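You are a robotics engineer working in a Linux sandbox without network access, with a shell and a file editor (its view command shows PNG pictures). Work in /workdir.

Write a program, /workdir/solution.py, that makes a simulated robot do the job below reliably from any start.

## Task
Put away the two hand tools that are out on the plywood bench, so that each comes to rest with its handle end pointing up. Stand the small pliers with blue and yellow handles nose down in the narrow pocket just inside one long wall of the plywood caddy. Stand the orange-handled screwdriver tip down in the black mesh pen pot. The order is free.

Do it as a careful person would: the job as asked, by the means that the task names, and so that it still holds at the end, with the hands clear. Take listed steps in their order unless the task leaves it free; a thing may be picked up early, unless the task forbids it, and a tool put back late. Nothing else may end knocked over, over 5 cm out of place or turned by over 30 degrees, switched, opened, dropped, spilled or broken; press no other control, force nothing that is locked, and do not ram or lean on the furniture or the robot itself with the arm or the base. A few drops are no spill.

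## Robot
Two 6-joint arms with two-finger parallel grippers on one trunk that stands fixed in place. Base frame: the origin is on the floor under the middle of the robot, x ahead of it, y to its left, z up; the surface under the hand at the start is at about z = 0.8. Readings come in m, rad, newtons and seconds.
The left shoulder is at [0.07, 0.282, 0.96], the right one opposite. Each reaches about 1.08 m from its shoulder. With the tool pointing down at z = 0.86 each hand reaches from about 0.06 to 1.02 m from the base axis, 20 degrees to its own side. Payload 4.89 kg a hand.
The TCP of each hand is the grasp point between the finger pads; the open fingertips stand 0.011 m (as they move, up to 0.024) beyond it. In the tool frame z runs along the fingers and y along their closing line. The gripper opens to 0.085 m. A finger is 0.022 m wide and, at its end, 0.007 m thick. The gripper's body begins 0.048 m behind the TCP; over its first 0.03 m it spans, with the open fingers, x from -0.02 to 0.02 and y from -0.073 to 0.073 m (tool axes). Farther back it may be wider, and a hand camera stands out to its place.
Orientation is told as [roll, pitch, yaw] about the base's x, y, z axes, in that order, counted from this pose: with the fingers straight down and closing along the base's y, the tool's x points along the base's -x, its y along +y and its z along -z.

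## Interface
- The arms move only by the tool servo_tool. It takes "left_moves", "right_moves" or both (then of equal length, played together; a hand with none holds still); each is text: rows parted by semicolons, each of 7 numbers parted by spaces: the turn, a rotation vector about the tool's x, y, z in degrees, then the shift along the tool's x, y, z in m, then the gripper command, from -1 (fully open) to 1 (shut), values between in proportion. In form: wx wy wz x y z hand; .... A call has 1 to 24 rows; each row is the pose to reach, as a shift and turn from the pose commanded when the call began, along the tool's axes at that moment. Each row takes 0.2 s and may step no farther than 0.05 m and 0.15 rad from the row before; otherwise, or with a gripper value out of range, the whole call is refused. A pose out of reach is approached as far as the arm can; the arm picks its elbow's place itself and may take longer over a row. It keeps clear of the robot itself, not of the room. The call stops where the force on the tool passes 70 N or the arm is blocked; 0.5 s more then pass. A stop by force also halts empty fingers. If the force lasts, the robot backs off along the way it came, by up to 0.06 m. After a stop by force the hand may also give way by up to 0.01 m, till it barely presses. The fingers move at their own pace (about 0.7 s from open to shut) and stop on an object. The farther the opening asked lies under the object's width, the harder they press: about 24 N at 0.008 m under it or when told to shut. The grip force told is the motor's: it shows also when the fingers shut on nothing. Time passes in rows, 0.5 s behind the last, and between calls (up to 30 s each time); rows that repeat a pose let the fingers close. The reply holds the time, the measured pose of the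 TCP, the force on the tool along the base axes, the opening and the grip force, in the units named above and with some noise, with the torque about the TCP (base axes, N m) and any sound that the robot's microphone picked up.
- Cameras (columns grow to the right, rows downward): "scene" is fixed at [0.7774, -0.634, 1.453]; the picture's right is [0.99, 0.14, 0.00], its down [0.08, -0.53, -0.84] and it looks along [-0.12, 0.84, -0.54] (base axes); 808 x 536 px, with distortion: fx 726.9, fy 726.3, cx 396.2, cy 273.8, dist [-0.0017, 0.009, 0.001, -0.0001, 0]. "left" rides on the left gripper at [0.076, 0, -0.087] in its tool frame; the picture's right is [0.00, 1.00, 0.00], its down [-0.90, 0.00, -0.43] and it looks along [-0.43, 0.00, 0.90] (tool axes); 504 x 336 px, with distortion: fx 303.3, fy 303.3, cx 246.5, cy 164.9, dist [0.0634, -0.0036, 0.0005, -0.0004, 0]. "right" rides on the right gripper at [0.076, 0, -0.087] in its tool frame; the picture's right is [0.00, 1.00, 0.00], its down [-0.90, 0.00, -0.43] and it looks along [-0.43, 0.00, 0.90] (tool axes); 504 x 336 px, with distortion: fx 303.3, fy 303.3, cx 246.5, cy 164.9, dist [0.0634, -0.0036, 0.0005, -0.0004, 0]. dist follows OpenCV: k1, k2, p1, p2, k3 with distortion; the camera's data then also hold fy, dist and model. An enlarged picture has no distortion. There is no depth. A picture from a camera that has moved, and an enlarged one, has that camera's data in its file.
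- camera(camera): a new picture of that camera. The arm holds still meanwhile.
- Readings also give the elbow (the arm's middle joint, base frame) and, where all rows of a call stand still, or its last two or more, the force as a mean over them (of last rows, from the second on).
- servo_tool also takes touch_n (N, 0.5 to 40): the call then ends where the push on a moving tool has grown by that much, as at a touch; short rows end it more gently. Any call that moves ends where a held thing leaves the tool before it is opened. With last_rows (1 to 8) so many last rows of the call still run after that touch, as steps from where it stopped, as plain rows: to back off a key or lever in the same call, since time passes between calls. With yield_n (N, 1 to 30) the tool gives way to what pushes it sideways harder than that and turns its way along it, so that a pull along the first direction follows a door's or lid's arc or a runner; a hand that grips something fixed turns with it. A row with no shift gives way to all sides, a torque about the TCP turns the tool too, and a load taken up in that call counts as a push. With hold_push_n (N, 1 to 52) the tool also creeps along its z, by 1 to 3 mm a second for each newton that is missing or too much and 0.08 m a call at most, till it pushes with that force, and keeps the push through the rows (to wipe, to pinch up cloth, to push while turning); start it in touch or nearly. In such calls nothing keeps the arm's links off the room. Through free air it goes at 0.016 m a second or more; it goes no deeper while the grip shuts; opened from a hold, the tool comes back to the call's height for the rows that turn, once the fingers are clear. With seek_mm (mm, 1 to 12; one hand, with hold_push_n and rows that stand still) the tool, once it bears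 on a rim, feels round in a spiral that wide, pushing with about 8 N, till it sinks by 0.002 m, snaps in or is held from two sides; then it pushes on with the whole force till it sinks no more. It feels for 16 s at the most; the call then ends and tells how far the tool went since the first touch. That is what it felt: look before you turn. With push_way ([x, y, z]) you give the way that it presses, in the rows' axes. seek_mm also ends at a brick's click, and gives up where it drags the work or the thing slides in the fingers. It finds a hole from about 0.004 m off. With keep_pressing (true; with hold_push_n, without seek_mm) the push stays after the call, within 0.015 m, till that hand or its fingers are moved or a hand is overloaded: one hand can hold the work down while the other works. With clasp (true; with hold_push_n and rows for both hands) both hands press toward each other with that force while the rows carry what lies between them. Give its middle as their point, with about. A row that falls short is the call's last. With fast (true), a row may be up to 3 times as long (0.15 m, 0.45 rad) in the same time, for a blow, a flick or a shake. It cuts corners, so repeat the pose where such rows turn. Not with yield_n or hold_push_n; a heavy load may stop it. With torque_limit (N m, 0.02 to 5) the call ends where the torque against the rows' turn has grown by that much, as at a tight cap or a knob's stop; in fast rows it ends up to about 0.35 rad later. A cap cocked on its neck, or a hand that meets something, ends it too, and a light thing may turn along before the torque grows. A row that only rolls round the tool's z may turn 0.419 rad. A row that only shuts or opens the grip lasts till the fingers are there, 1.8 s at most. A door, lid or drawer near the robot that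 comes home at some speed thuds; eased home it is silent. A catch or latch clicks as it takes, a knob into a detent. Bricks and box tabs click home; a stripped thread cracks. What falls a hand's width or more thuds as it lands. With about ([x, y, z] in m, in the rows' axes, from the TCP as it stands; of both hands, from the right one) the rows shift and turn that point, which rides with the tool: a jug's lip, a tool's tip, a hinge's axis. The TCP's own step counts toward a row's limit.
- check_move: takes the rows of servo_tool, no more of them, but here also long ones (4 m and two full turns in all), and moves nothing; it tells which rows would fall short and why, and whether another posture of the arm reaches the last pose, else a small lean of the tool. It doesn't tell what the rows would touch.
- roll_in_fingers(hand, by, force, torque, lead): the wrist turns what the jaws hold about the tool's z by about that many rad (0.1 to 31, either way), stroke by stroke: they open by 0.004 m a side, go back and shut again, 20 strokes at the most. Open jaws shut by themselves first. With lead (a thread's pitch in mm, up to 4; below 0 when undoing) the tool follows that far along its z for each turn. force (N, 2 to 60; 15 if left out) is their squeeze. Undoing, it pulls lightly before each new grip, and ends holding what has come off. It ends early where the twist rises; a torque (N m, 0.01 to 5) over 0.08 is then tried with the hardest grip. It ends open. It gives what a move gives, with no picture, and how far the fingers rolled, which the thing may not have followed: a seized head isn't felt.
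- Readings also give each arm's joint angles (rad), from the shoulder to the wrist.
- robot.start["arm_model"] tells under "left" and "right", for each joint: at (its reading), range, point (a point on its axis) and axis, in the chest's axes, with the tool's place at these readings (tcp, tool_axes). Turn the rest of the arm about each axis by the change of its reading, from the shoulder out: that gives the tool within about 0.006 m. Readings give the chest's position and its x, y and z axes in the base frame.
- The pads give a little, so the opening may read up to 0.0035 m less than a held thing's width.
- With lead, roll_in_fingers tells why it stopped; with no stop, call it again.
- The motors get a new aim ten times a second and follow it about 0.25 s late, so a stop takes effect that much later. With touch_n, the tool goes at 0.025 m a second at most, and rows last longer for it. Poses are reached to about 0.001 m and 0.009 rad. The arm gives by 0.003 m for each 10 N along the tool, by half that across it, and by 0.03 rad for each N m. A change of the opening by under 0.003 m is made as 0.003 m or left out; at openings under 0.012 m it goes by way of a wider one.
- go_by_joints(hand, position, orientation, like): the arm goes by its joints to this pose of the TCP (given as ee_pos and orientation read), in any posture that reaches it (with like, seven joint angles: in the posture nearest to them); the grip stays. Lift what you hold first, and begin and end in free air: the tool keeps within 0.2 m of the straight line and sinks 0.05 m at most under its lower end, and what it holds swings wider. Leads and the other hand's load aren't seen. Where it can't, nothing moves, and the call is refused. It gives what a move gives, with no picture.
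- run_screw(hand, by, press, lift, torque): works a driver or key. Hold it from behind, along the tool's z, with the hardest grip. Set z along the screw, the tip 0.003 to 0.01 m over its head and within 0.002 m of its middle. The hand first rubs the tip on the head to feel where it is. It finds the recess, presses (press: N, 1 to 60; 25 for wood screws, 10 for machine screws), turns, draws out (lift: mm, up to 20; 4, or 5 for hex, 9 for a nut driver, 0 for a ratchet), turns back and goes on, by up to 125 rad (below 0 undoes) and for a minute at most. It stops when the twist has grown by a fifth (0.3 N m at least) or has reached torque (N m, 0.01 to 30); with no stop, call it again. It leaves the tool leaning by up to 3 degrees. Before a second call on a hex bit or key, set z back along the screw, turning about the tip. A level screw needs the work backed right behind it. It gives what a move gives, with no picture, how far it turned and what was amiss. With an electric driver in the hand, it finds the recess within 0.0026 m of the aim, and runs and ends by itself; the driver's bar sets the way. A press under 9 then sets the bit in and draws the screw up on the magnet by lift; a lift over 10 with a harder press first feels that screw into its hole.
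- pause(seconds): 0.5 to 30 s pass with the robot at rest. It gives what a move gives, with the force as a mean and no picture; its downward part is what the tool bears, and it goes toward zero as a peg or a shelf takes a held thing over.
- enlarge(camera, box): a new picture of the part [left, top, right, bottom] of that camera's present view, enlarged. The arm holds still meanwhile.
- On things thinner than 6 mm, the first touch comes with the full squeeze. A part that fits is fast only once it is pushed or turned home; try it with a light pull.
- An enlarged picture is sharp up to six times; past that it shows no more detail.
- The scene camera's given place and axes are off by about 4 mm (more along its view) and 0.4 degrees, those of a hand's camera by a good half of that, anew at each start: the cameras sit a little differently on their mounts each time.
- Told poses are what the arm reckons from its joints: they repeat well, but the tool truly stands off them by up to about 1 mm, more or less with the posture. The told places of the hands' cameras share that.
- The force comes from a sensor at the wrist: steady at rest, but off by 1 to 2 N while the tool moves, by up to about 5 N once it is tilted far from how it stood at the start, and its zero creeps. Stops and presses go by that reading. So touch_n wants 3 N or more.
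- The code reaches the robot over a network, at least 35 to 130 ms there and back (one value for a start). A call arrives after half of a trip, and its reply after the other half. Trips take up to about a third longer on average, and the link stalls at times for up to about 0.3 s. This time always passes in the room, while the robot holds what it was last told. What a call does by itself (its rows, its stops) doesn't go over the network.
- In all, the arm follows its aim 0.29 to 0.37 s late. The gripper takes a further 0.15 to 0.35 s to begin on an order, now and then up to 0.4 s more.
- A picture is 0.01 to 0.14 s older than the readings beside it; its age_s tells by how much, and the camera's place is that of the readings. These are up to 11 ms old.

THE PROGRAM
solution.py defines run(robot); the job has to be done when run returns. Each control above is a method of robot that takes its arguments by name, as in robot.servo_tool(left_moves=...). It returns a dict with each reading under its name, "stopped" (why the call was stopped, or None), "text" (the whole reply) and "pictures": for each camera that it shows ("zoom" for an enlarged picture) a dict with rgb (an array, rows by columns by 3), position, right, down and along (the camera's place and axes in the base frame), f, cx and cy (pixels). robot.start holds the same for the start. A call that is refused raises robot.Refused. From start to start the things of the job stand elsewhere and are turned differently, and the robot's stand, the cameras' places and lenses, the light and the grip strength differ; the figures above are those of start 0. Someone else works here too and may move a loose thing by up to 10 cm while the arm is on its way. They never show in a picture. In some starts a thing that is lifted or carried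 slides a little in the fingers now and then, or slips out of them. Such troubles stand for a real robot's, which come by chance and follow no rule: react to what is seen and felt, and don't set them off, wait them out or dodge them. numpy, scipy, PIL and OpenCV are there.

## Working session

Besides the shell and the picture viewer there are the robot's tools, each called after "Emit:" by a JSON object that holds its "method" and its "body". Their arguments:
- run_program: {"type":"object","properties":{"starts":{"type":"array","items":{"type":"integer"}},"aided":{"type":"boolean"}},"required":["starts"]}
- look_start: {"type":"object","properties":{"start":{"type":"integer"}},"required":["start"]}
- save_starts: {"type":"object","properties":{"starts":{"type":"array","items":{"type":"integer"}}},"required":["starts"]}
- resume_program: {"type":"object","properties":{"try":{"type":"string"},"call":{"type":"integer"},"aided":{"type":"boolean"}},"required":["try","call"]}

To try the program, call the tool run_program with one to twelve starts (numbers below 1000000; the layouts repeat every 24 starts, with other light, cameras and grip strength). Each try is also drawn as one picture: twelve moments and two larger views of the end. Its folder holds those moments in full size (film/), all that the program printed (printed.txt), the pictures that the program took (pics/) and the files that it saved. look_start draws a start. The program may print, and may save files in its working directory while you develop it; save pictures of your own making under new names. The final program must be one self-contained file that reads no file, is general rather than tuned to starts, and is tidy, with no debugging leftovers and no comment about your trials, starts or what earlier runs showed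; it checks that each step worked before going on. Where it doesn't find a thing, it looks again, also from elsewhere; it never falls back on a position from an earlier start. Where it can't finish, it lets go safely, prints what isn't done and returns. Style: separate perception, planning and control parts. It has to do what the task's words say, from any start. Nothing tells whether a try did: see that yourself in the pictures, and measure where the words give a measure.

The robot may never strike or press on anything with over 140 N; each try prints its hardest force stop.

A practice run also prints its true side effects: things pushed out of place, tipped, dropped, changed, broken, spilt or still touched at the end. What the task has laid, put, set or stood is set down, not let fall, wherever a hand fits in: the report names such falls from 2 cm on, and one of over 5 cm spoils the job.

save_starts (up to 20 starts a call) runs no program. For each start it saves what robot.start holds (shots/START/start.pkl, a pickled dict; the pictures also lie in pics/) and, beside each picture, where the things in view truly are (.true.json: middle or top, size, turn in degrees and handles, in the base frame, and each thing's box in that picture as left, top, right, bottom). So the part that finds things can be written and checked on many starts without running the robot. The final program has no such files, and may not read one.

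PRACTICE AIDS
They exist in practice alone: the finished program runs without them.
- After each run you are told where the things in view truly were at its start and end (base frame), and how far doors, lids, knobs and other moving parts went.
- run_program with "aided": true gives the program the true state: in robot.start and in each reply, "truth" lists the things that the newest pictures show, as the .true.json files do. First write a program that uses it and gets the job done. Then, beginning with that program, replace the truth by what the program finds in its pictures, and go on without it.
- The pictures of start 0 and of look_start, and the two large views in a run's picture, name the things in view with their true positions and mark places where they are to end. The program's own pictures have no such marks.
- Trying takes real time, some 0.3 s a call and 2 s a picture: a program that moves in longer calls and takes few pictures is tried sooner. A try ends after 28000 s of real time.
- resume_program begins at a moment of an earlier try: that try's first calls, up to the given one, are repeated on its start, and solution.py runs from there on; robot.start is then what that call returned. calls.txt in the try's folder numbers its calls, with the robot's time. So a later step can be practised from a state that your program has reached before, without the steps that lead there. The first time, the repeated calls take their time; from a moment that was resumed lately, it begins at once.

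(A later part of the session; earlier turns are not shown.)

```bash
cd /workdir && cat build.sh && wc -l src/*.py dev/wrap.py && cat src/a_geometry.py
```

```text
#!/bin/bash
cd /workdir
cat src/a_geometry.py src/b_perception.py src/c_planning.py src/d_control.py > solution.py
if [ "$1" != final ]; then cat dev/wrap.py >> solution.py; fi
python -m py_compile solution.py && echo built
  204 src/a_geometry.py
  413 src/b_perception.py
  393 src/c_planning.py
  329 src/d_control.py
   73 dev/wrap.py
 1412 total
"""Put the pliers into the caddy's narrow pocket and the screwdriver into the pen pot.

The file has four parts: shared geometry and the things' shapes, perception, planning and control.
Poses are 4 x 4 matrices in the base frame; lengths are in m and angles in rad.
"""
import contextlib
import copy
import itertools
from dataclasses import dataclass

import cv2
import numpy as np
from scipy import ndimage
from scipy.optimize import least_squares
from scipy.spatial import cKDTree
from scipy.spatial.transform import Rotation

# ======================================================================================
# Geometry and shapes
# ======================================================================================

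X, Y, Z = np.eye(3)
DEG = np.pi / 180
BENCH_Z = 0.8
HANDS = ("left", "right")
TOOL_DOWN = np.diag([-1.0, 1.0, -1.0])


def unit(v):
    v = np.asarray(v, float)
    return v / np.maximum(np.linalg.norm(v, axis=-1, keepdims=True), 1e-12)


def dot(a, b):
    return np.sum(a * b, axis=-1)


def make_pose(rotation=np.eye(3), place=np.zeros(3)):
    rotation, place = np.asarray(rotation, float), np.asarray(place, float)
    pose = np.zeros(np.broadcast_shapes(rotation.shape[:-2], place.shape[:-1]) + (4, 4))
    pose[..., :3, :3], pose[..., :3, 3], pose[..., 3, 3] = rotation, place, 1
    return pose


def rotation_of(vector):
    vector = np.asarray(vector, float)
    return Rotation.from_rotvec(vector.reshape(-1, 3)).as_matrix().reshape(vector.shape + (3,))


def rotation_vector(pose):
    return Rotation.from_matrix(pose[..., :3, :3]).as_rotvec()


def shift(vector):
    return make_pose(place=vector)


def turn(axis, angle):
    return make_pose(rotation_of(np.asarray(angle, float)[..., None] * axis))


def inverse(pose):
    return np.linalg.inv(pose)


def transform(pose, points):
    """Points (M, 3) under one pose or under a stack of poses."""
    return points @ np.swapaxes(pose[..., :3, :3], -1, -2) + pose[..., None, :3, 3]


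def gap_between(a, b):
    """Distance and angle between two poses."""
    step = inverse(a) @ b
    return np.linalg.norm(step[..., :3, 3], axis=-1), np.linalg.norm(rotation_vector(step), axis=-1)


def between(a, b, share):
    """The poses these shares of the way from a to b."""
    share = np.asarray(share, float)[..., None]
    turned = a[:3, :3] @ rotation_of(share * rotation_vector(inverse(a) @ b))
    return make_pose(turned, (1 - share) * a[:3, 3] + share * b[:3, 3])


def displacement(spheres, a, b):
    """How far any of the spheres moves from one pose to the other."""
    return np.linalg.norm(transform(a, spheres[:, :3]) - transform(b, spheres[:, :3]), axis=1).max()


def signed_angle(a, b, axis):
    return np.arctan2(dot(np.cross(a, b), axis), dot(a, b) - dot(a, axis) * dot(b, axis))


def along(points, spacing):
    """Rows spread along a polyline whose first three columns are places."""
    points = np.asarray(points, float)
    length = np.r_[0, np.cumsum(np.linalg.norm(np.diff(points[:, :3], axis=0), axis=1))]
    stops = np.linspace(0, length[-1], max(2, int(np.ceil(length[-1] / spacing)) + 1))
    return np.stack([np.interp(stops, length, column) for column in points.T], axis=1)


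def circle(radius, z, count):
    angle = np.arange(count) * 2 * np.pi / count
    return np.c_[radius * np.cos(angle), radius * np.sin(angle), np.full(count, z)]


def lattice(*axes):
    return np.stack(np.meshgrid(*axes, indexing="ij"), axis=-1).reshape(-1, len(axes))


# A tool's frame has its origin at the working end and z toward the handle end; the pliers open
# along y. Tools are made of round parts: (colour, rows of x, y, z, radius).
PLIERS_PARTS = [("dark", [(0, 0, 0.002, 0.0035), (0, 0, 0.036, 0.0055)])] + [
    part for s in (-1, 1) for part in (
        ("dark", [(0, s * 0.0042, 0.0425, 0.003), (0, s * 0.0092, 0.0515, 0.003)]),
        ("yellow", [(0, s * 0.0105, 0.0525, 0.006), (0, s * 0.0158, 0.0665, 0.006),
                    (0, s * 0.0178, 0.078, 0.006), (0, s * 0.0179, 0.0905, 0.006)]),
        ("blue", [(0, s * 0.0178, 0.0905, 0.0058), (0, s * 0.0155, 0.1125, 0.0057)]))]
SCREWDRIVER_PARTS = [
    ("dark", [(0, 0, 0.002, 0.0027), (0, 0, 0.014, 0.0027)]),
    ("other", [(0, 0, 0.014, 0.003), (0, 0, 0.104, 0.003)]),
    ("orange", [(0, 0, 0.105, 0.0098), (0, 0, 0.111, 0.0118), (0, 0, 0.127, 0.011)]),
    ("dark", [(0, 0, 0.128, 0.011), (0, 0, 0.15, 0.0165), (0, 0, 0.186, 0.0165)]),
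    ("orange", [(0, 0, 0.187, 0.0165), (0, 0, 0.199, 0.015), (0, 0, 0.203, 0.0097)])]

# The pot's origin is the middle of its foot.
POT_RADIUS, POT_INNER_RADIUS, POT_HEIGHT, POT_FLOOR = 0.040, 0.033, 0.098, 0.006

# The caddy's origin is on the bench under the middle of the narrow pocket, with x toward the far
# long wall. A coiled lead stands on edge in the slot beside the pocket.
CADDY_HEIGHT, CADDY_FLOOR, CADDY_PLY = 0.066, 0.004, 0.0036
CADDY_X, CADDY_Y = (-0.0116, 0.1254), (-0.118, 0.182)
POCKET_HALF = (0.008, 0.025)
CADDY_DIVIDERS_Y = (-0.0485, -0.0268, 0.0268)
LEAD_CENTRE, LEAD_RADIUS, LEAD_THICKNESS = (0.056, -0.038, 0.066), 0.0555, 0.012


HAND_CAMERA = make_pose(np.c_[Y, unit([-0.9026, 0, -0.4304]), unit([-0.4304, 0, 0.9026])], [0.076, 0, -0.087])


def spheres_of(parts, spacing=0.004):
    """Rows of x, y, z, radius that fill round parts."""
    return np.vstack([along(rows, spacing) for _, rows in parts])


def with_radius(points, radius):
    return np.c_[points, np.full(len(points), radius)]


def pot_spheres():
    wall = [circle(POT_RADIUS - 0.002, z, 48) for z in np.linspace(0.002, POT_HEIGHT - 0.002, 20)]
    return with_radius(np.vstack(wall), 0.002)


def caddy_spheres():
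    (front, back), (right, left) = CADDY_X, CADDY_Y
    outline = along([(front, right, 0), (front, left, 0), (back, left, 0), (back, right, 0), (front, right, 0)], 0.004)
    walls = [outline + z * Z for z in np.linspace(0, CADDY_HEIGHT, 12)]
    lid = lattice(np.arange(front, back, 0.005), np.arange(right, left, 0.005), [CADDY_HEIGHT])
    return with_radius(np.vstack(walls + [lid]), 0.0)


def lead_spheres():
    return with_radius(circle(LEAD_RADIUS, 0, 90)[:, [0, 2, 1]] + LEAD_CENTRE, LEAD_THICKNESS / 2)


def moved_spheres(pose, spheres):
    return np.c_[transform(pose, spheres[:, :3]), spheres[:, 3]]


def swollen(spheres, margin):
    return spheres + [0, 0, 0, margin]


def read_pose(readings, hand):
    rotation = Rotation.from_euler("xyz", readings[hand + "_orientation"]).as_matrix() @ TOOL_DOWN
    return make_pose(rotation, readings[hand + "_ee_pos"])


@dataclass(eq=False)
class Thing:
    name: str
    spheres: np.ndarray


@dataclass(eq=False)
class Tool(Thing):
    home: Thing
    length: float
    width: float        # across the place where it is gripped
    depth: float        # how far the fingertips may reach under its middle as it lies
    play: float         # how far it may be out of line as it goes into its home
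    release: float      # by how much the fingers open to let go of it
    lying: np.ndarray   # its pose flat on the bench: working end at the origin, x downward


def lying_pose(height, slope):
    return shift(height * Z) @ turn(Y, np.pi / 2 - slope)


POT = Thing("pen pot", pot_spheres())
CADDY = Thing("caddy", np.vstack([caddy_spheres(), lead_spheres()]))
PLIERS = Tool("pliers", spheres_of(PLIERS_PARTS), CADDY, 0.113, 0.0478, 0.0048, 0.002, 0.008, lying_pose(0.0045, 1 * DEG))
SCREWDRIVER = Tool("screwdriver", spheres_of(SCREWDRIVER_PARTS), POT, 0.204, 0.033, 0.0125, 0.005, 0.016, lying_pose(0.0155, 0))
TOOLS = (PLIERS, SCREWDRIVER)
```

```bash
cd /workdir && cat src/b_perception.py
```

```text
# ======================================================================================
# Perception
# ======================================================================================

SEARCH_X, SEARCH_Y = (0.2, 1.25), (-0.65, 0.65)
CAMERA_ERROR, GREATEST_LEAN, NEARBY = 0.005, 28 * DEG, 0.13
LEAST_SUPPORT, GOOD_SUPPORT, LEAST_EXTENT = 0.42, 0.72, 0.06


def ramp(value, low, high):
    return np.clip((value - low) / (high - low), 0, 1)


def colour_evidence(rgb):
    """For each colour, a picture of how well the pixels show it, from 0 to 1. The bench has rgb = 1."""
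    r, g, b = cv2.split(cv2.GaussianBlur(rgb, (0, 0), 0.7))
    light = (r + g + b) / 3
    red, yellow = (r - g) / (light + 0.05), (g - b) / (light + 0.05)
    return {"blue": np.minimum(ramp(-red - yellow, 0.55, 0.95), ramp(-yellow, 0.3, 0.45)),
            "yellow": ramp(g - 1.45 * b, 0.04, 0.22),
            "orange": ramp(red - 0.25 * yellow, 0.13, 0.3),
            "dark": ramp(light, 0.75, 0.35) * ramp(yellow, 0.03, -0.1),
            "shade": ramp(np.log(light + 0.03), 0.15, -1.4),
            "caddy": ramp(yellow, 0.12, 0.32),
            "lit": ramp(light, 0.3, 0.75),
            "other": 1 - ramp(np.abs(red), 0.18, 0.1) * ramp(np.abs(yellow - 0.02), 0.2, 0.1) * ramp(light, 0.25, 0.4)}


class View:
    """One picture, freed of distortion, with its camera and with what else stands in it."""

    def __init__(self, picture, bench_colour=None):
        self.place = np.array(picture["position"])
        self.axes = np.array([picture["right"], picture["down"], picture["along"]]).T
        self.f, self.centre = picture["f"], np.array([picture["cx"], picture["cy"]])
        rgb = np.float32(picture["rgb"])
        self.shape = rgb.shape[:2]
        self.blocked = np.full(self.shape, np.inf, np.float32)
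        if "dist" in picture:
            given, wanted = (np.array([[self.f, 0, self.centre[0]], [0, fy, self.centre[1]], [0, 0, 1]])
                             for fy in (picture["fy"], self.f))
            u, v = cv2.initUndistortRectifyMap(given, np.array(picture["dist"]), None, wanted, self.shape[::-1], cv2.CV_32FC1)
            rgb = cv2.remap(rgb, u, v, cv2.INTER_LINEAR, borderMode=cv2.BORDER_REPLICATE)
            self.blocked[~self.contains(np.dstack([u, v]))] = 0
        self.bench_colour = self.find_bench_colour(rgb) if bench_colour is None else bench_colour
        self.evidence = colour_evidence(rgb / np.float32(self.bench_colour))

    def behind(self, spheres):
        """The same view, knowing that these spheres block the sight."""
        view, nearest = copy.copy(self), np.full(self.shape, np.inf, np.float32)
        pixels, depth = self.project(spheres[:, :3])
        radii = self.f * spheres[:, 3] * np.linalg.norm(spheres[:, :3] - self.place, axis=1) / np.maximum(depth, 0.01) ** 2
        for i in np.argsort(-depth):
            if depth[i] > 1.5 * spheres[i, 3] + 0.01:
                cv2.circle(nearest, np.int32(pixels[i] + 0.5), int(radii[i] + 0.5), depth[i], -1)
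        view.blocked = np.minimum(self.blocked, nearest)
        return view

    def find_bench_colour(self, rgb):
        points = lattice(np.arange(0.4, 0.9, 0.01), np.arange(-0.25, 0.25, 0.01), [BENCH_Z])
        colours = np.stack([self.sample(channel, points, np.nan) for channel in cv2.split(rgb)], axis=1)
        wooden = colours[colours[:, 0] > 1.15 * colours[:, 2]]
        return np.median(wooden, axis=0) if len(wooden) > 50 else rgb.mean() * np.array([1.4, 1.2, 0.9])

    def project(self, points):
        local = (points - self.place) @ self.axes
        depth = local[..., 2]
        return self.f * local[..., :2] / np.maximum(depth, 0.005)[..., None] + self.centre, depth

    def rays(self, pixels):
        """The ways from the camera to points at a depth of 1."""
        return np.c_[(pixels - self.centre) / self.f, np.ones(len(pixels))] @ self.axes.T

    def contains(self, pixels):
        return np.all((pixels >= 0) & (pixels <= np.array(self.shape[::-1]) - 1), axis=-1)

    def sample(self, image, points, unseen):
        """The image's values at points in space; unseen for those that are hidden or out of sight."""
        pixels, depth = self.project(points)
        inside = self.contains(pixels) & (depth > 0.02)
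        column, row = np.moveaxis(np.int32(pixels + 0.5) * inside[..., None], -1, 0)
        return np.where(inside & (depth < self.blocked[row, column]), image[row, column], unseen)


@dataclass
class Appearance:
    """How a thing is recognised."""
    pieces: list    # convex pieces to draw it with: (colour, corners)
    marks: list     # (colour, weight, points) to search by; the very first point is searched for alone
    rests: list     # its poses at rest on the bench
    step: float     # of the search grid
    turns: int      # directions tried at each place
    least_support: float = LEAST_SUPPORT


def round_pieces(parts):
    pieces = []
    for colour, rows in parts:
        rows = np.array(rows, float)
        ways = unit(np.gradient(rows[:, :3], axis=0))
        rings = [row[:3] + circle(row[3], 0, 12) @ np.array([X, np.cross(way, X), way]) for row, way in zip(rows, ways)]
        pieces += [(colour, np.vstack(pair)) for pair in zip(rings, rings[1:])]
    return pieces


def pliers_appearance():
    marks = [(colour, weight, np.vstack([along(rows, 0.015)[::-1, :3] * [1, 1, 0.97] + 0.002 * Z
                                         for name, rows in PLIERS_PARTS if name == colour]))
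             for colour, weight in (("blue", 0.45), ("yellow", 0.4), ("dark", 0.15))]
    return Appearance(round_pieces(PLIERS_PARTS), marks, [np.eye(4), PLIERS.lying], 0.004, 36)


def screwdriver_appearance():
    marks = [("orange", 0.35, np.outer([0.194, 0.19], Z)), ("orange", 0.35, np.outer([0.111, 0.12], Z)),
             ("dark", 0.3, np.outer([0.145, 0.158, 0.171], Z)), ("orange", -0.5, np.outer([0.08, 0.158, 0.228], Z)),
             ("orange", -1.0, lattice([0], [-0.028, 0.028], [0.115, 0.194]))]
    return Appearance(round_pieces(SCREWDRIVER_PARTS), marks, [SCREWDRIVER.lying], 0.005, 72)


def pot_appearance():
    rim = [np.vstack([circle(radius, z, 24) for radius in (POT_RADIUS - 0.003, POT_RADIUS)
                      for z in (POT_HEIGHT - 0.003, POT_HEIGHT)]).reshape(4, 24, 3)[:, [i - 1, i]].reshape(-1, 3)
           for i in range(24)]
    foot = np.vstack([circle(POT_RADIUS, z, 24) for z in (0, POT_FLOOR)])
    marks = [("dark", 0.7, np.vstack([POT_FLOOR * Z, circle(0.018, POT_FLOOR, 5), circle(0.033, POT_FLOOR, 12)])),
             ("shade", 0.3, circle(POT_RADIUS - 0.001, POT_HEIGHT - 0.001, 16)),
             ("dark", -0.7, np.vstack([circle(POT_RADIUS + 0.012, z, 16) for z in (0, POT_HEIGHT)]))]
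    return Appearance([("shade", corners) for corners in rim + [foot]], marks, [np.eye(4)], 0.005, 1, 0.38)


def caddy_appearance():
    (front, back), (right, left), ply, top = CADDY_X, CADDY_Y, CADDY_PLY, [CADDY_HEIGHT]
    burnt = [lattice([back - ply, back], CADDY_Y, top), lattice(POCKET_HALF[0] + np.array([0, ply]), CADDY_DIVIDERS_Y[1:], top)]
    burnt += [lattice([front + ply, back], [y - ply / 2, y + ply / 2], top)
              for y in (right + ply / 2, left - ply / 2, *CADDY_DIVIDERS_Y)]
    pieces = [("caddy", lattice(CADDY_X, CADDY_Y, [0, CADDY_HEIGHT])), ("lit", lattice([front, front + ply], CADDY_Y, top))]
    xs, ys = np.linspace(front + 0.01, back - 0.01, 3), np.linspace(right + 0.012, left - 0.012, 7)
    around = np.vstack([lattice([front - 0.025], ys, [0]), lattice([back + 0.02], ys, top),
                        lattice(xs, [right - 0.025, left + 0.025], [0, CADDY_HEIGHT])])
    marks = [("caddy", 1.0, np.vstack([(front, 0.03, CADDY_HEIGHT / 2), lattice(xs, ys, [0.01, CADDY_HEIGHT - 0.01])])),
             ("caddy", -0.7, around), ("dark", 0.15, lead_spheres()[10:36:3, :3])]
    return Appearance(pieces + [(None, corners) for corners in burnt], marks, [np.eye(4)], 0.012, 48, 0.33)


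APPEARANCES = {PLIERS: pliers_appearance(), SCREWDRIVER: screwdriver_appearance(), POT: pot_appearance(), CADDY: caddy_appearance()}


def mark_score(marks, poses, views):
    """How well each pose explains the pictures, from the colours at the marks."""
    score = 1.0
    for colour, weight, points in marks:
        placed = transform(poses, points)
        shown = np.mean([view.sample(view.evidence[colour], placed, 0.2).mean(axis=-1) for view in views], axis=0)
        score = score * (0.03 + (shown if weight > 0 else 1 - shown)) ** abs(weight)
    return score


def resting_poses(thing, views):
    """Poses at rest on the bench, at the places where the pictures show the thing's first colour."""
    look = APPEARANCES[thing]
    colour, _, (anchor, *_) = look.marks[0]
    grid = lattice(np.arange(*SEARCH_X, look.step), np.arange(*SEARCH_Y, look.step), [BENCH_Z])
    poses = []
    for rest in look.rests:
        point = transform(rest, anchor[None])[0]
        promise = sum(view.sample(view.evidence[colour], grid + point[2] * Z, 0.1) for view in views)
        places = grid[np.argsort(-promise)[:15000 // look.turns]]
        turned = turn(Z, np.arange(look.turns) * 2 * np.pi / look.turns) @ shift(-point * (X + Y)) @ rest
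        poses.append((shift(places)[:, None] @ turned).reshape(-1, 4, 4))
    return np.concatenate(poses)


def loose_poses(tool, views):
    """Poses in any attitude, round the points in space where the pictures agree on the tool's first colour."""
    marks, random = APPEARANCES[tool].marks, np.random.default_rng(0)
    colour, _, (anchor, *_) = marks[0]
    grid = lattice(np.arange(*SEARCH_X, 0.008), np.arange(*SEARCH_Y, 0.008), BENCH_Z + np.arange(0.008, 0.2, 0.008))
    places = grid[np.argsort(-sum(view.sample(view.evidence[colour], grid, 0.1) for view in views))[:60]]
    poses = make_pose(Rotation.random(12000, random).as_matrix(), random.choice(places, 12000))
    for spread in (1, 0.5):
        best = np.repeat(poses[np.argsort(-mark_score(marks, poses @ shift(-anchor), views))[:100]], 40, axis=0)
        poses = best @ make_pose(rotation_of(random.normal(0, spread * 0.15, (4000, 3))), random.normal(0, spread * 0.003, (4000, 3)))
    return poses @ shift(-anchor)


def likeliest(thing, poses, views, count):
    """The few poses that explain the pictures best and lie well apart."""
    score = mark_score(APPEARANCES[thing].marks, poses, views)
    ends = transform(poses, thing.spheres[[0, -1], :3])
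    best = []
    while len(best) < count and score.max(initial=0) > 0.2:
        best.append(poses[score.argmax()])
        score[np.linalg.norm(ends - ends[score.argmax()], axis=-1).max(axis=1) < 0.04] = 0
    return best


def outline(thing, pose, view, offset):
    """The visible borders of the thing's colours, drawn at a pose: (colour, pixels, outward normals, depths)."""
    pieces = [(colour, *view.project(transform(pose, corners))) for colour, corners in APPEARANCES[thing].pieces]
    pieces = sorted((piece for piece in pieces if piece[2].min() > 0.02), key=lambda piece: -piece[2].max())
    drawn = np.zeros(view.shape, np.uint8)
    for number, (_, pixels, _) in enumerate(pieces, 1):
        cv2.fillConvexPoly(drawn, cv2.convexHull(np.int32(16 * (pixels + offset))), number, shift=4)
    depth = np.array([0] + [piece[2].mean() for piece in pieces], np.float32)[drawn]
    hidden = cv2.dilate(np.uint8(view.blocked <= depth), np.ones((7, 7)), borderValue=1)
    for colour in sorted({piece[0] for piece in pieces if piece[0]}):
        mask = np.uint8([False] + [piece[0] == colour for piece in pieces])[drawn]
        row, column = np.nonzero(mask > np.maximum(cv2.erode(mask, np.uint8([[0, 1, 0], [1, 1, 1], [0, 1, 0]])), hidden))
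        if len(row) >= 10:
            smooth = cv2.GaussianBlur(np.float32(mask), (0, 0), 1.5)
            inward = np.c_[smooth[row, column + 1] - smooth[row, column - 1], smooth[row + 1, column] - smooth[row - 1, column]]
            yield colour, np.c_[column, row].astype(float), -unit(inward), depth[row, column]


def edge_offsets(image, pixels, normals, reach):
    """How far outward of each pixel the image falls off most steeply, within reach pixels, and how steeply."""
    step = max(reach / 10, 0.75)
    stops = np.arange(-int(reach / step) - 2, int(reach / step) + 3) * step
    where = np.float32(pixels[:, None] + stops[:, None] * normals[:, None])
    values = cv2.remap(image, where, None, cv2.INTER_LINEAR, borderMode=cv2.BORDER_REPLICATE)
    fall, stops = values[:, :-4] + values[:, 1:-3] - values[:, 3:-1] - values[:, 4:], stops[2:-2]
    peak = (fall * (1 - 0.5 * (stops / reach) ** 2)).argmax(axis=1)
    near = np.maximum(fall - 0.5 * fall[np.arange(len(peak)), peak, None], 0) * (np.abs(stops - stops[peak, None]) < 2.5 * step)
    return near @ stops / (near.sum(axis=1) + 1e-9), fall[np.arange(len(peak)), peak] / 2


@dataclass
class Fit:
    pose: np.ndarray
    support: float      # the share of its visible outline that the pictures bear out
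    extent: float       # the length of that outline, over all pictures


def refine(thing, pose, views, pivot, spread, reach=0.01):
    """Fit the thing's outline to the colour edges in the views.

    spread tells how far the pose may be off: turns about the axes of the pose pivot, then shifts along them.
    A single view gives the pose as its camera sees it; of several, each may shift by its mounting error.
    """
    change = np.zeros(6 + 2 * len(views))
    stiffness = np.diag(1 / np.r_[spread, np.full(2 * len(views), CAMERA_ERROR if len(views) > 1 else 1e-6)] ** 2)
    scales = [view.f / max(view.project(transform(pose, thing.spheres[:, :3]))[1].mean(), 0.03) for view in views]
    moved = pose
    for span in np.geomspace(reach, 0.0015, 7):
        slopes, errors, weights, noises = [], [], [], []
        for k, (view, scale) in enumerate(zip(views, scales)):
            offset = scale * change[6 + 2 * k:8 + 2 * k]
            for colour, pixels, normals, depth in outline(thing, moved, view, offset):
                found, fall = edge_offsets(view.evidence[colour], pixels, normals, max(span * scale, 3))
                rays = view.rays(pixels - offset)
                pull = (normals @ view.axes.T[:2] - dot(normals, rays @ view.axes[:, :2])[:, None] * view.axes[:, 2])
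                pull = pull * (view.f / scale / depth)[:, None] @ pivot[:3, :3]
                slope = np.zeros((len(pixels), len(change)))
                slope[:, :3] = np.cross(transform(inverse(pivot), view.place + rays * depth[:, None]) - change[3:6], pull)
                slope[:, 3:6], slope[:, 6 + 2 * k:8 + 2 * k] = pull, normals
                slopes.append(slope)
                errors.append(found / scale)
                weights.append(np.c_[ramp(fall, 0.1, 0.4), np.full(len(pixels), 1 / scale)])
                noises.append(np.full(len(pixels), 0.0004 + 0.7 / scale))
        if not slopes:
            return Fit(pose, 0.0, 0.0)
        slope, error, (trust, length), noise = np.vstack(slopes), np.concatenate(errors), np.vstack(weights).T, np.concatenate(noises)
        step = np.zeros(len(change))
        for _ in range(4):
            weight = trust * length * (15 * len(views) / length.sum()) / noise ** 2 / (1 + ((error - slope @ step) / (noise + span / 4)) ** 2) ** 2
            step = np.linalg.solve((slope.T * weight) @ slope + stiffness, slope.T @ (weight * error) - stiffness @ change)
        change += step
        moved = pivot @ make_pose(rotation_of(change[:3]), change[3:6]) @ inverse(pivot) @ pose
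    borne_out = trust * (np.abs(error - slope @ step) < 0.0007 + 1.5 * noise)
    return Fit(moved, float(borne_out @ length / length.sum()), float(length.sum()))


def middle_of(thing, pose):
    return transform(pose, thing.spheres[:, :3].mean(axis=0)[None])[..., 0, :]


def best_fit(fits, least_support=LEAST_SUPPORT):
    """The best supported of the fits, which are made only until one is convincing; None if none will do."""
    best = None
    for fit in fits:
        if fit.support > (best.support if best else least_support) and fit.extent > LEAST_EXTENT:
            best = fit
            if fit.support > GOOD_SUPPORT:
                break
    return best


def refine_resting(thing, pose, views):
    return refine(thing, pose, views, shift(middle_of(thing, pose)), [1e-4, 1e-4, 20 * DEG, 0.02, 0.02, 1e-5])


def refine_freely(thing, pose, views):
    return refine(thing, pose, views, shift(middle_of(thing, pose)), [15 * DEG] * 3 + [0.015] * 3)


def find_on_bench(thing, views, near=None):
    """A thing at rest anywhere on the bench, or only near a given pose."""
    poses = resting_poses(thing, views)
    if near is not None:
        poses = poses[np.linalg.norm(middle_of(thing, poses) - middle_of(thing, near), axis=1) < NEARBY]
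    guesses = likeliest(thing, poses, views, 4)
    return best_fit((refine_resting(thing, pose, views) for pose in guesses), APPEARANCES[thing].least_support)


def is_resting(thing, pose):
    return any(np.allclose(pose[2], rest[2] + [0, 0, 0, BENCH_Z], atol=0.001) for rest in APPEARANCES[thing].rests)


def find_tool(tool, views):
    """A tool anywhere: at rest on the bare bench, unless the pictures speak for another pose."""
    resting = find_on_bench(tool, views)
    fits = (refine_freely(tool, pose, views) for pose in likeliest(tool, loose_poses(tool, views), views, 3))
    loose = best_fit(fit for fit in fits if transform(fit.pose, tool.spheres[:, :3])[:, 2].min() > BENCH_Z - 0.02)
    return simpler(tool, resting, loose)


def simpler(tool, resting, loose):
    if resting and loose:
        heights = [np.sort(transform(fit.pose, tool.spheres[:, :3])[:, 2]) for fit in (resting, loose)]
        is_raised = (heights[1] - heights[0]).max() > 0.008
        return loose if loose.support > resting.support + (-0.02 if is_raised else 0.12) else resting
    return resting or loose


def find_again(thing, pose, views):
    """A thing that should still be at about this pose."""
    fit = (refine_resting if is_resting(thing, pose) else refine_freely)(thing, pose, views)
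    return best_fit([fit], APPEARANCES[thing].least_support)


def find_moved(thing, pose, views):
    """A thing that was at this pose, even if someone has moved it along the bench."""
    return find_again(thing, pose, views) or find_on_bench(thing, views, pose)


def find_all(views):
    """Fits for the things that the views show. What is found first may hide the rest."""
    fits = {}
    for thing in (CADDY, SCREWDRIVER, PLIERS, POT):
        fit = find_tool(thing, views) if thing in TOOLS else find_on_bench(thing, views)
        if fit:
            fits[thing] = fit
            views = [view.behind(swollen(moved_spheres(fit.pose, thing.spheres), 0.003)) for view in views]
    return fits


def are_convincing(fits):
    return all(thing in fits and fits[thing].support > look.least_support + 0.15 for thing, look in APPEARANCES.items())


def find_in_hand(tool, hand_pose, held, views):
    """A tool that was last at the pose held in the hand's frame, and may have slid."""
    slides = [np.eye(4)] + [slide for s in (-1, 1) for slide in (
        turn(Y, s * 14 * DEG), turn(held[:3, 2], s * 14 * DEG), shift(s * 0.01 * held[:3, 2]))]
    spread = [8 * DEG, 15 * DEG, 8 * DEG, 0.006, 0.004, 0.006]
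    return best_fit(refine(tool, hand_pose @ slide @ held, views, hand_pose, spread, 0.006) for slide in slides)


def find_pocket(caddy, view):
    """The caddy as one camera sees it from close above."""
    view = view.behind(swollen(moved_spheres(caddy, lead_spheres()), 0.002))
    spread = [0.2 * DEG, 0.2 * DEG, 3 * DEG, 0.01, 0.01, 0.003]
    nudges = [(0, 0, 0), (0.01, 0, 0), (-0.01, 0, 0), (0, 0.01, 0), (0, -0.01, 0)]
    return best_fit(refine(CADDY, shift(nudge) @ caddy, [view], shift(middle_of(CADDY, caddy)), spread) for nudge in nudges)


def is_home(tool, pose, home):
    """Whether the tool stands in its home, working end down on the floor there."""
    local = inverse(home) @ pose
    rim = CADDY_HEIGHT if tool is PLIERS else POT_HEIGHT
    if local[2, 2] < np.cos(GREATEST_LEAN) or local[2, 3] > 0.4 * rim:
        return False
    at_rim = local[:2, 3] + local[:2, 2] * (rim - local[2, 3]) / local[2, 2]
    if tool is PLIERS:
        return bool(np.all(np.abs(at_rim) < np.add(POCKET_HALF, 0.008)))
    return bool(np.linalg.norm(at_rim) < POT_RADIUS + 0.008)


class BenchMap:
    """Where the bench is bare, and spheres that cover the clutter: all the columns behind which no view
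    sees bare bench. Broad patches are taken for flat things, such as sheets and lids."""

    CELL, BROAD = 0.008, 17

    def __init__(self, views, poses):
        xs, ys = np.arange(*SEARCH_X, self.CELL), np.arange(*SEARCH_Y, self.CELL)
        points = lattice(xs, ys, BENCH_Z + np.arange(0.003, 0.1, 0.01)).reshape(len(xs), len(ys), -1, 3)
        known, taken = np.zeros((2, len(xs), len(ys)), bool)
        for thing, pose in poses.items():
            spheres = moved_spheres(pose, thing.spheres)
            views = [view.behind(swollen(spheres, 0.012)) for view in views]
            near = cKDTree(spheres[:, :2]).query(points[:, :, 0, :2], distance_upper_bound=0.02)[0] < 1
            known, taken = known | near, taken | near & (thing not in TOOLS)
        shown = np.array([view.sample(cv2.dilate(cv2.medianBlur(view.evidence["other"], 3), np.ones((3, 3))), points, np.nan)
                          for view in views])
        solid = np.cumprod(~np.any(shown < 0.3, axis=0), axis=-1, dtype=bool)
        top = np.zeros(known.shape, np.uint8)
        wood = np.argwhere(ndimage.binary_opening(~solid[..., 0], iterations=3))
        if len(wood):
            cv2.fillConvexPoly(top, cv2.convexHull(np.int32(wood[:, ::-1])), 1)
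        covered = ndimage.binary_opening(solid[..., 0] & np.any(shown[..., 0] > 0.5, axis=0) & ~known, np.ones((2, 2)))
        flat = ndimage.binary_dilation(ndimage.binary_opening(covered, np.ones((self.BROAD, self.BROAD))), iterations=3)
        solid &= (covered & ~flat & ndimage.binary_erosion(top, iterations=3))[..., None]
        self.clutter = with_radius(points[solid & ~ndimage.binary_erosion(solid)], 0.005)
        bare = (top > 0) & ~covered & ~taken
        self.rooms = self.CELL * (ndimage.distance_transform_edt(bare) - ndimage.distance_transform_edt(~bare))

    def room(self, points):
        """How far the bench is bare round the places under the points; below 0 where it is not."""
        cells = (points[..., :2] - [SEARCH_X[0], SEARCH_Y[0]]) / self.CELL
        return ndimage.map_coordinates(self.rooms, np.moveaxis(cells, -1, 0), order=1, mode="nearest")
```

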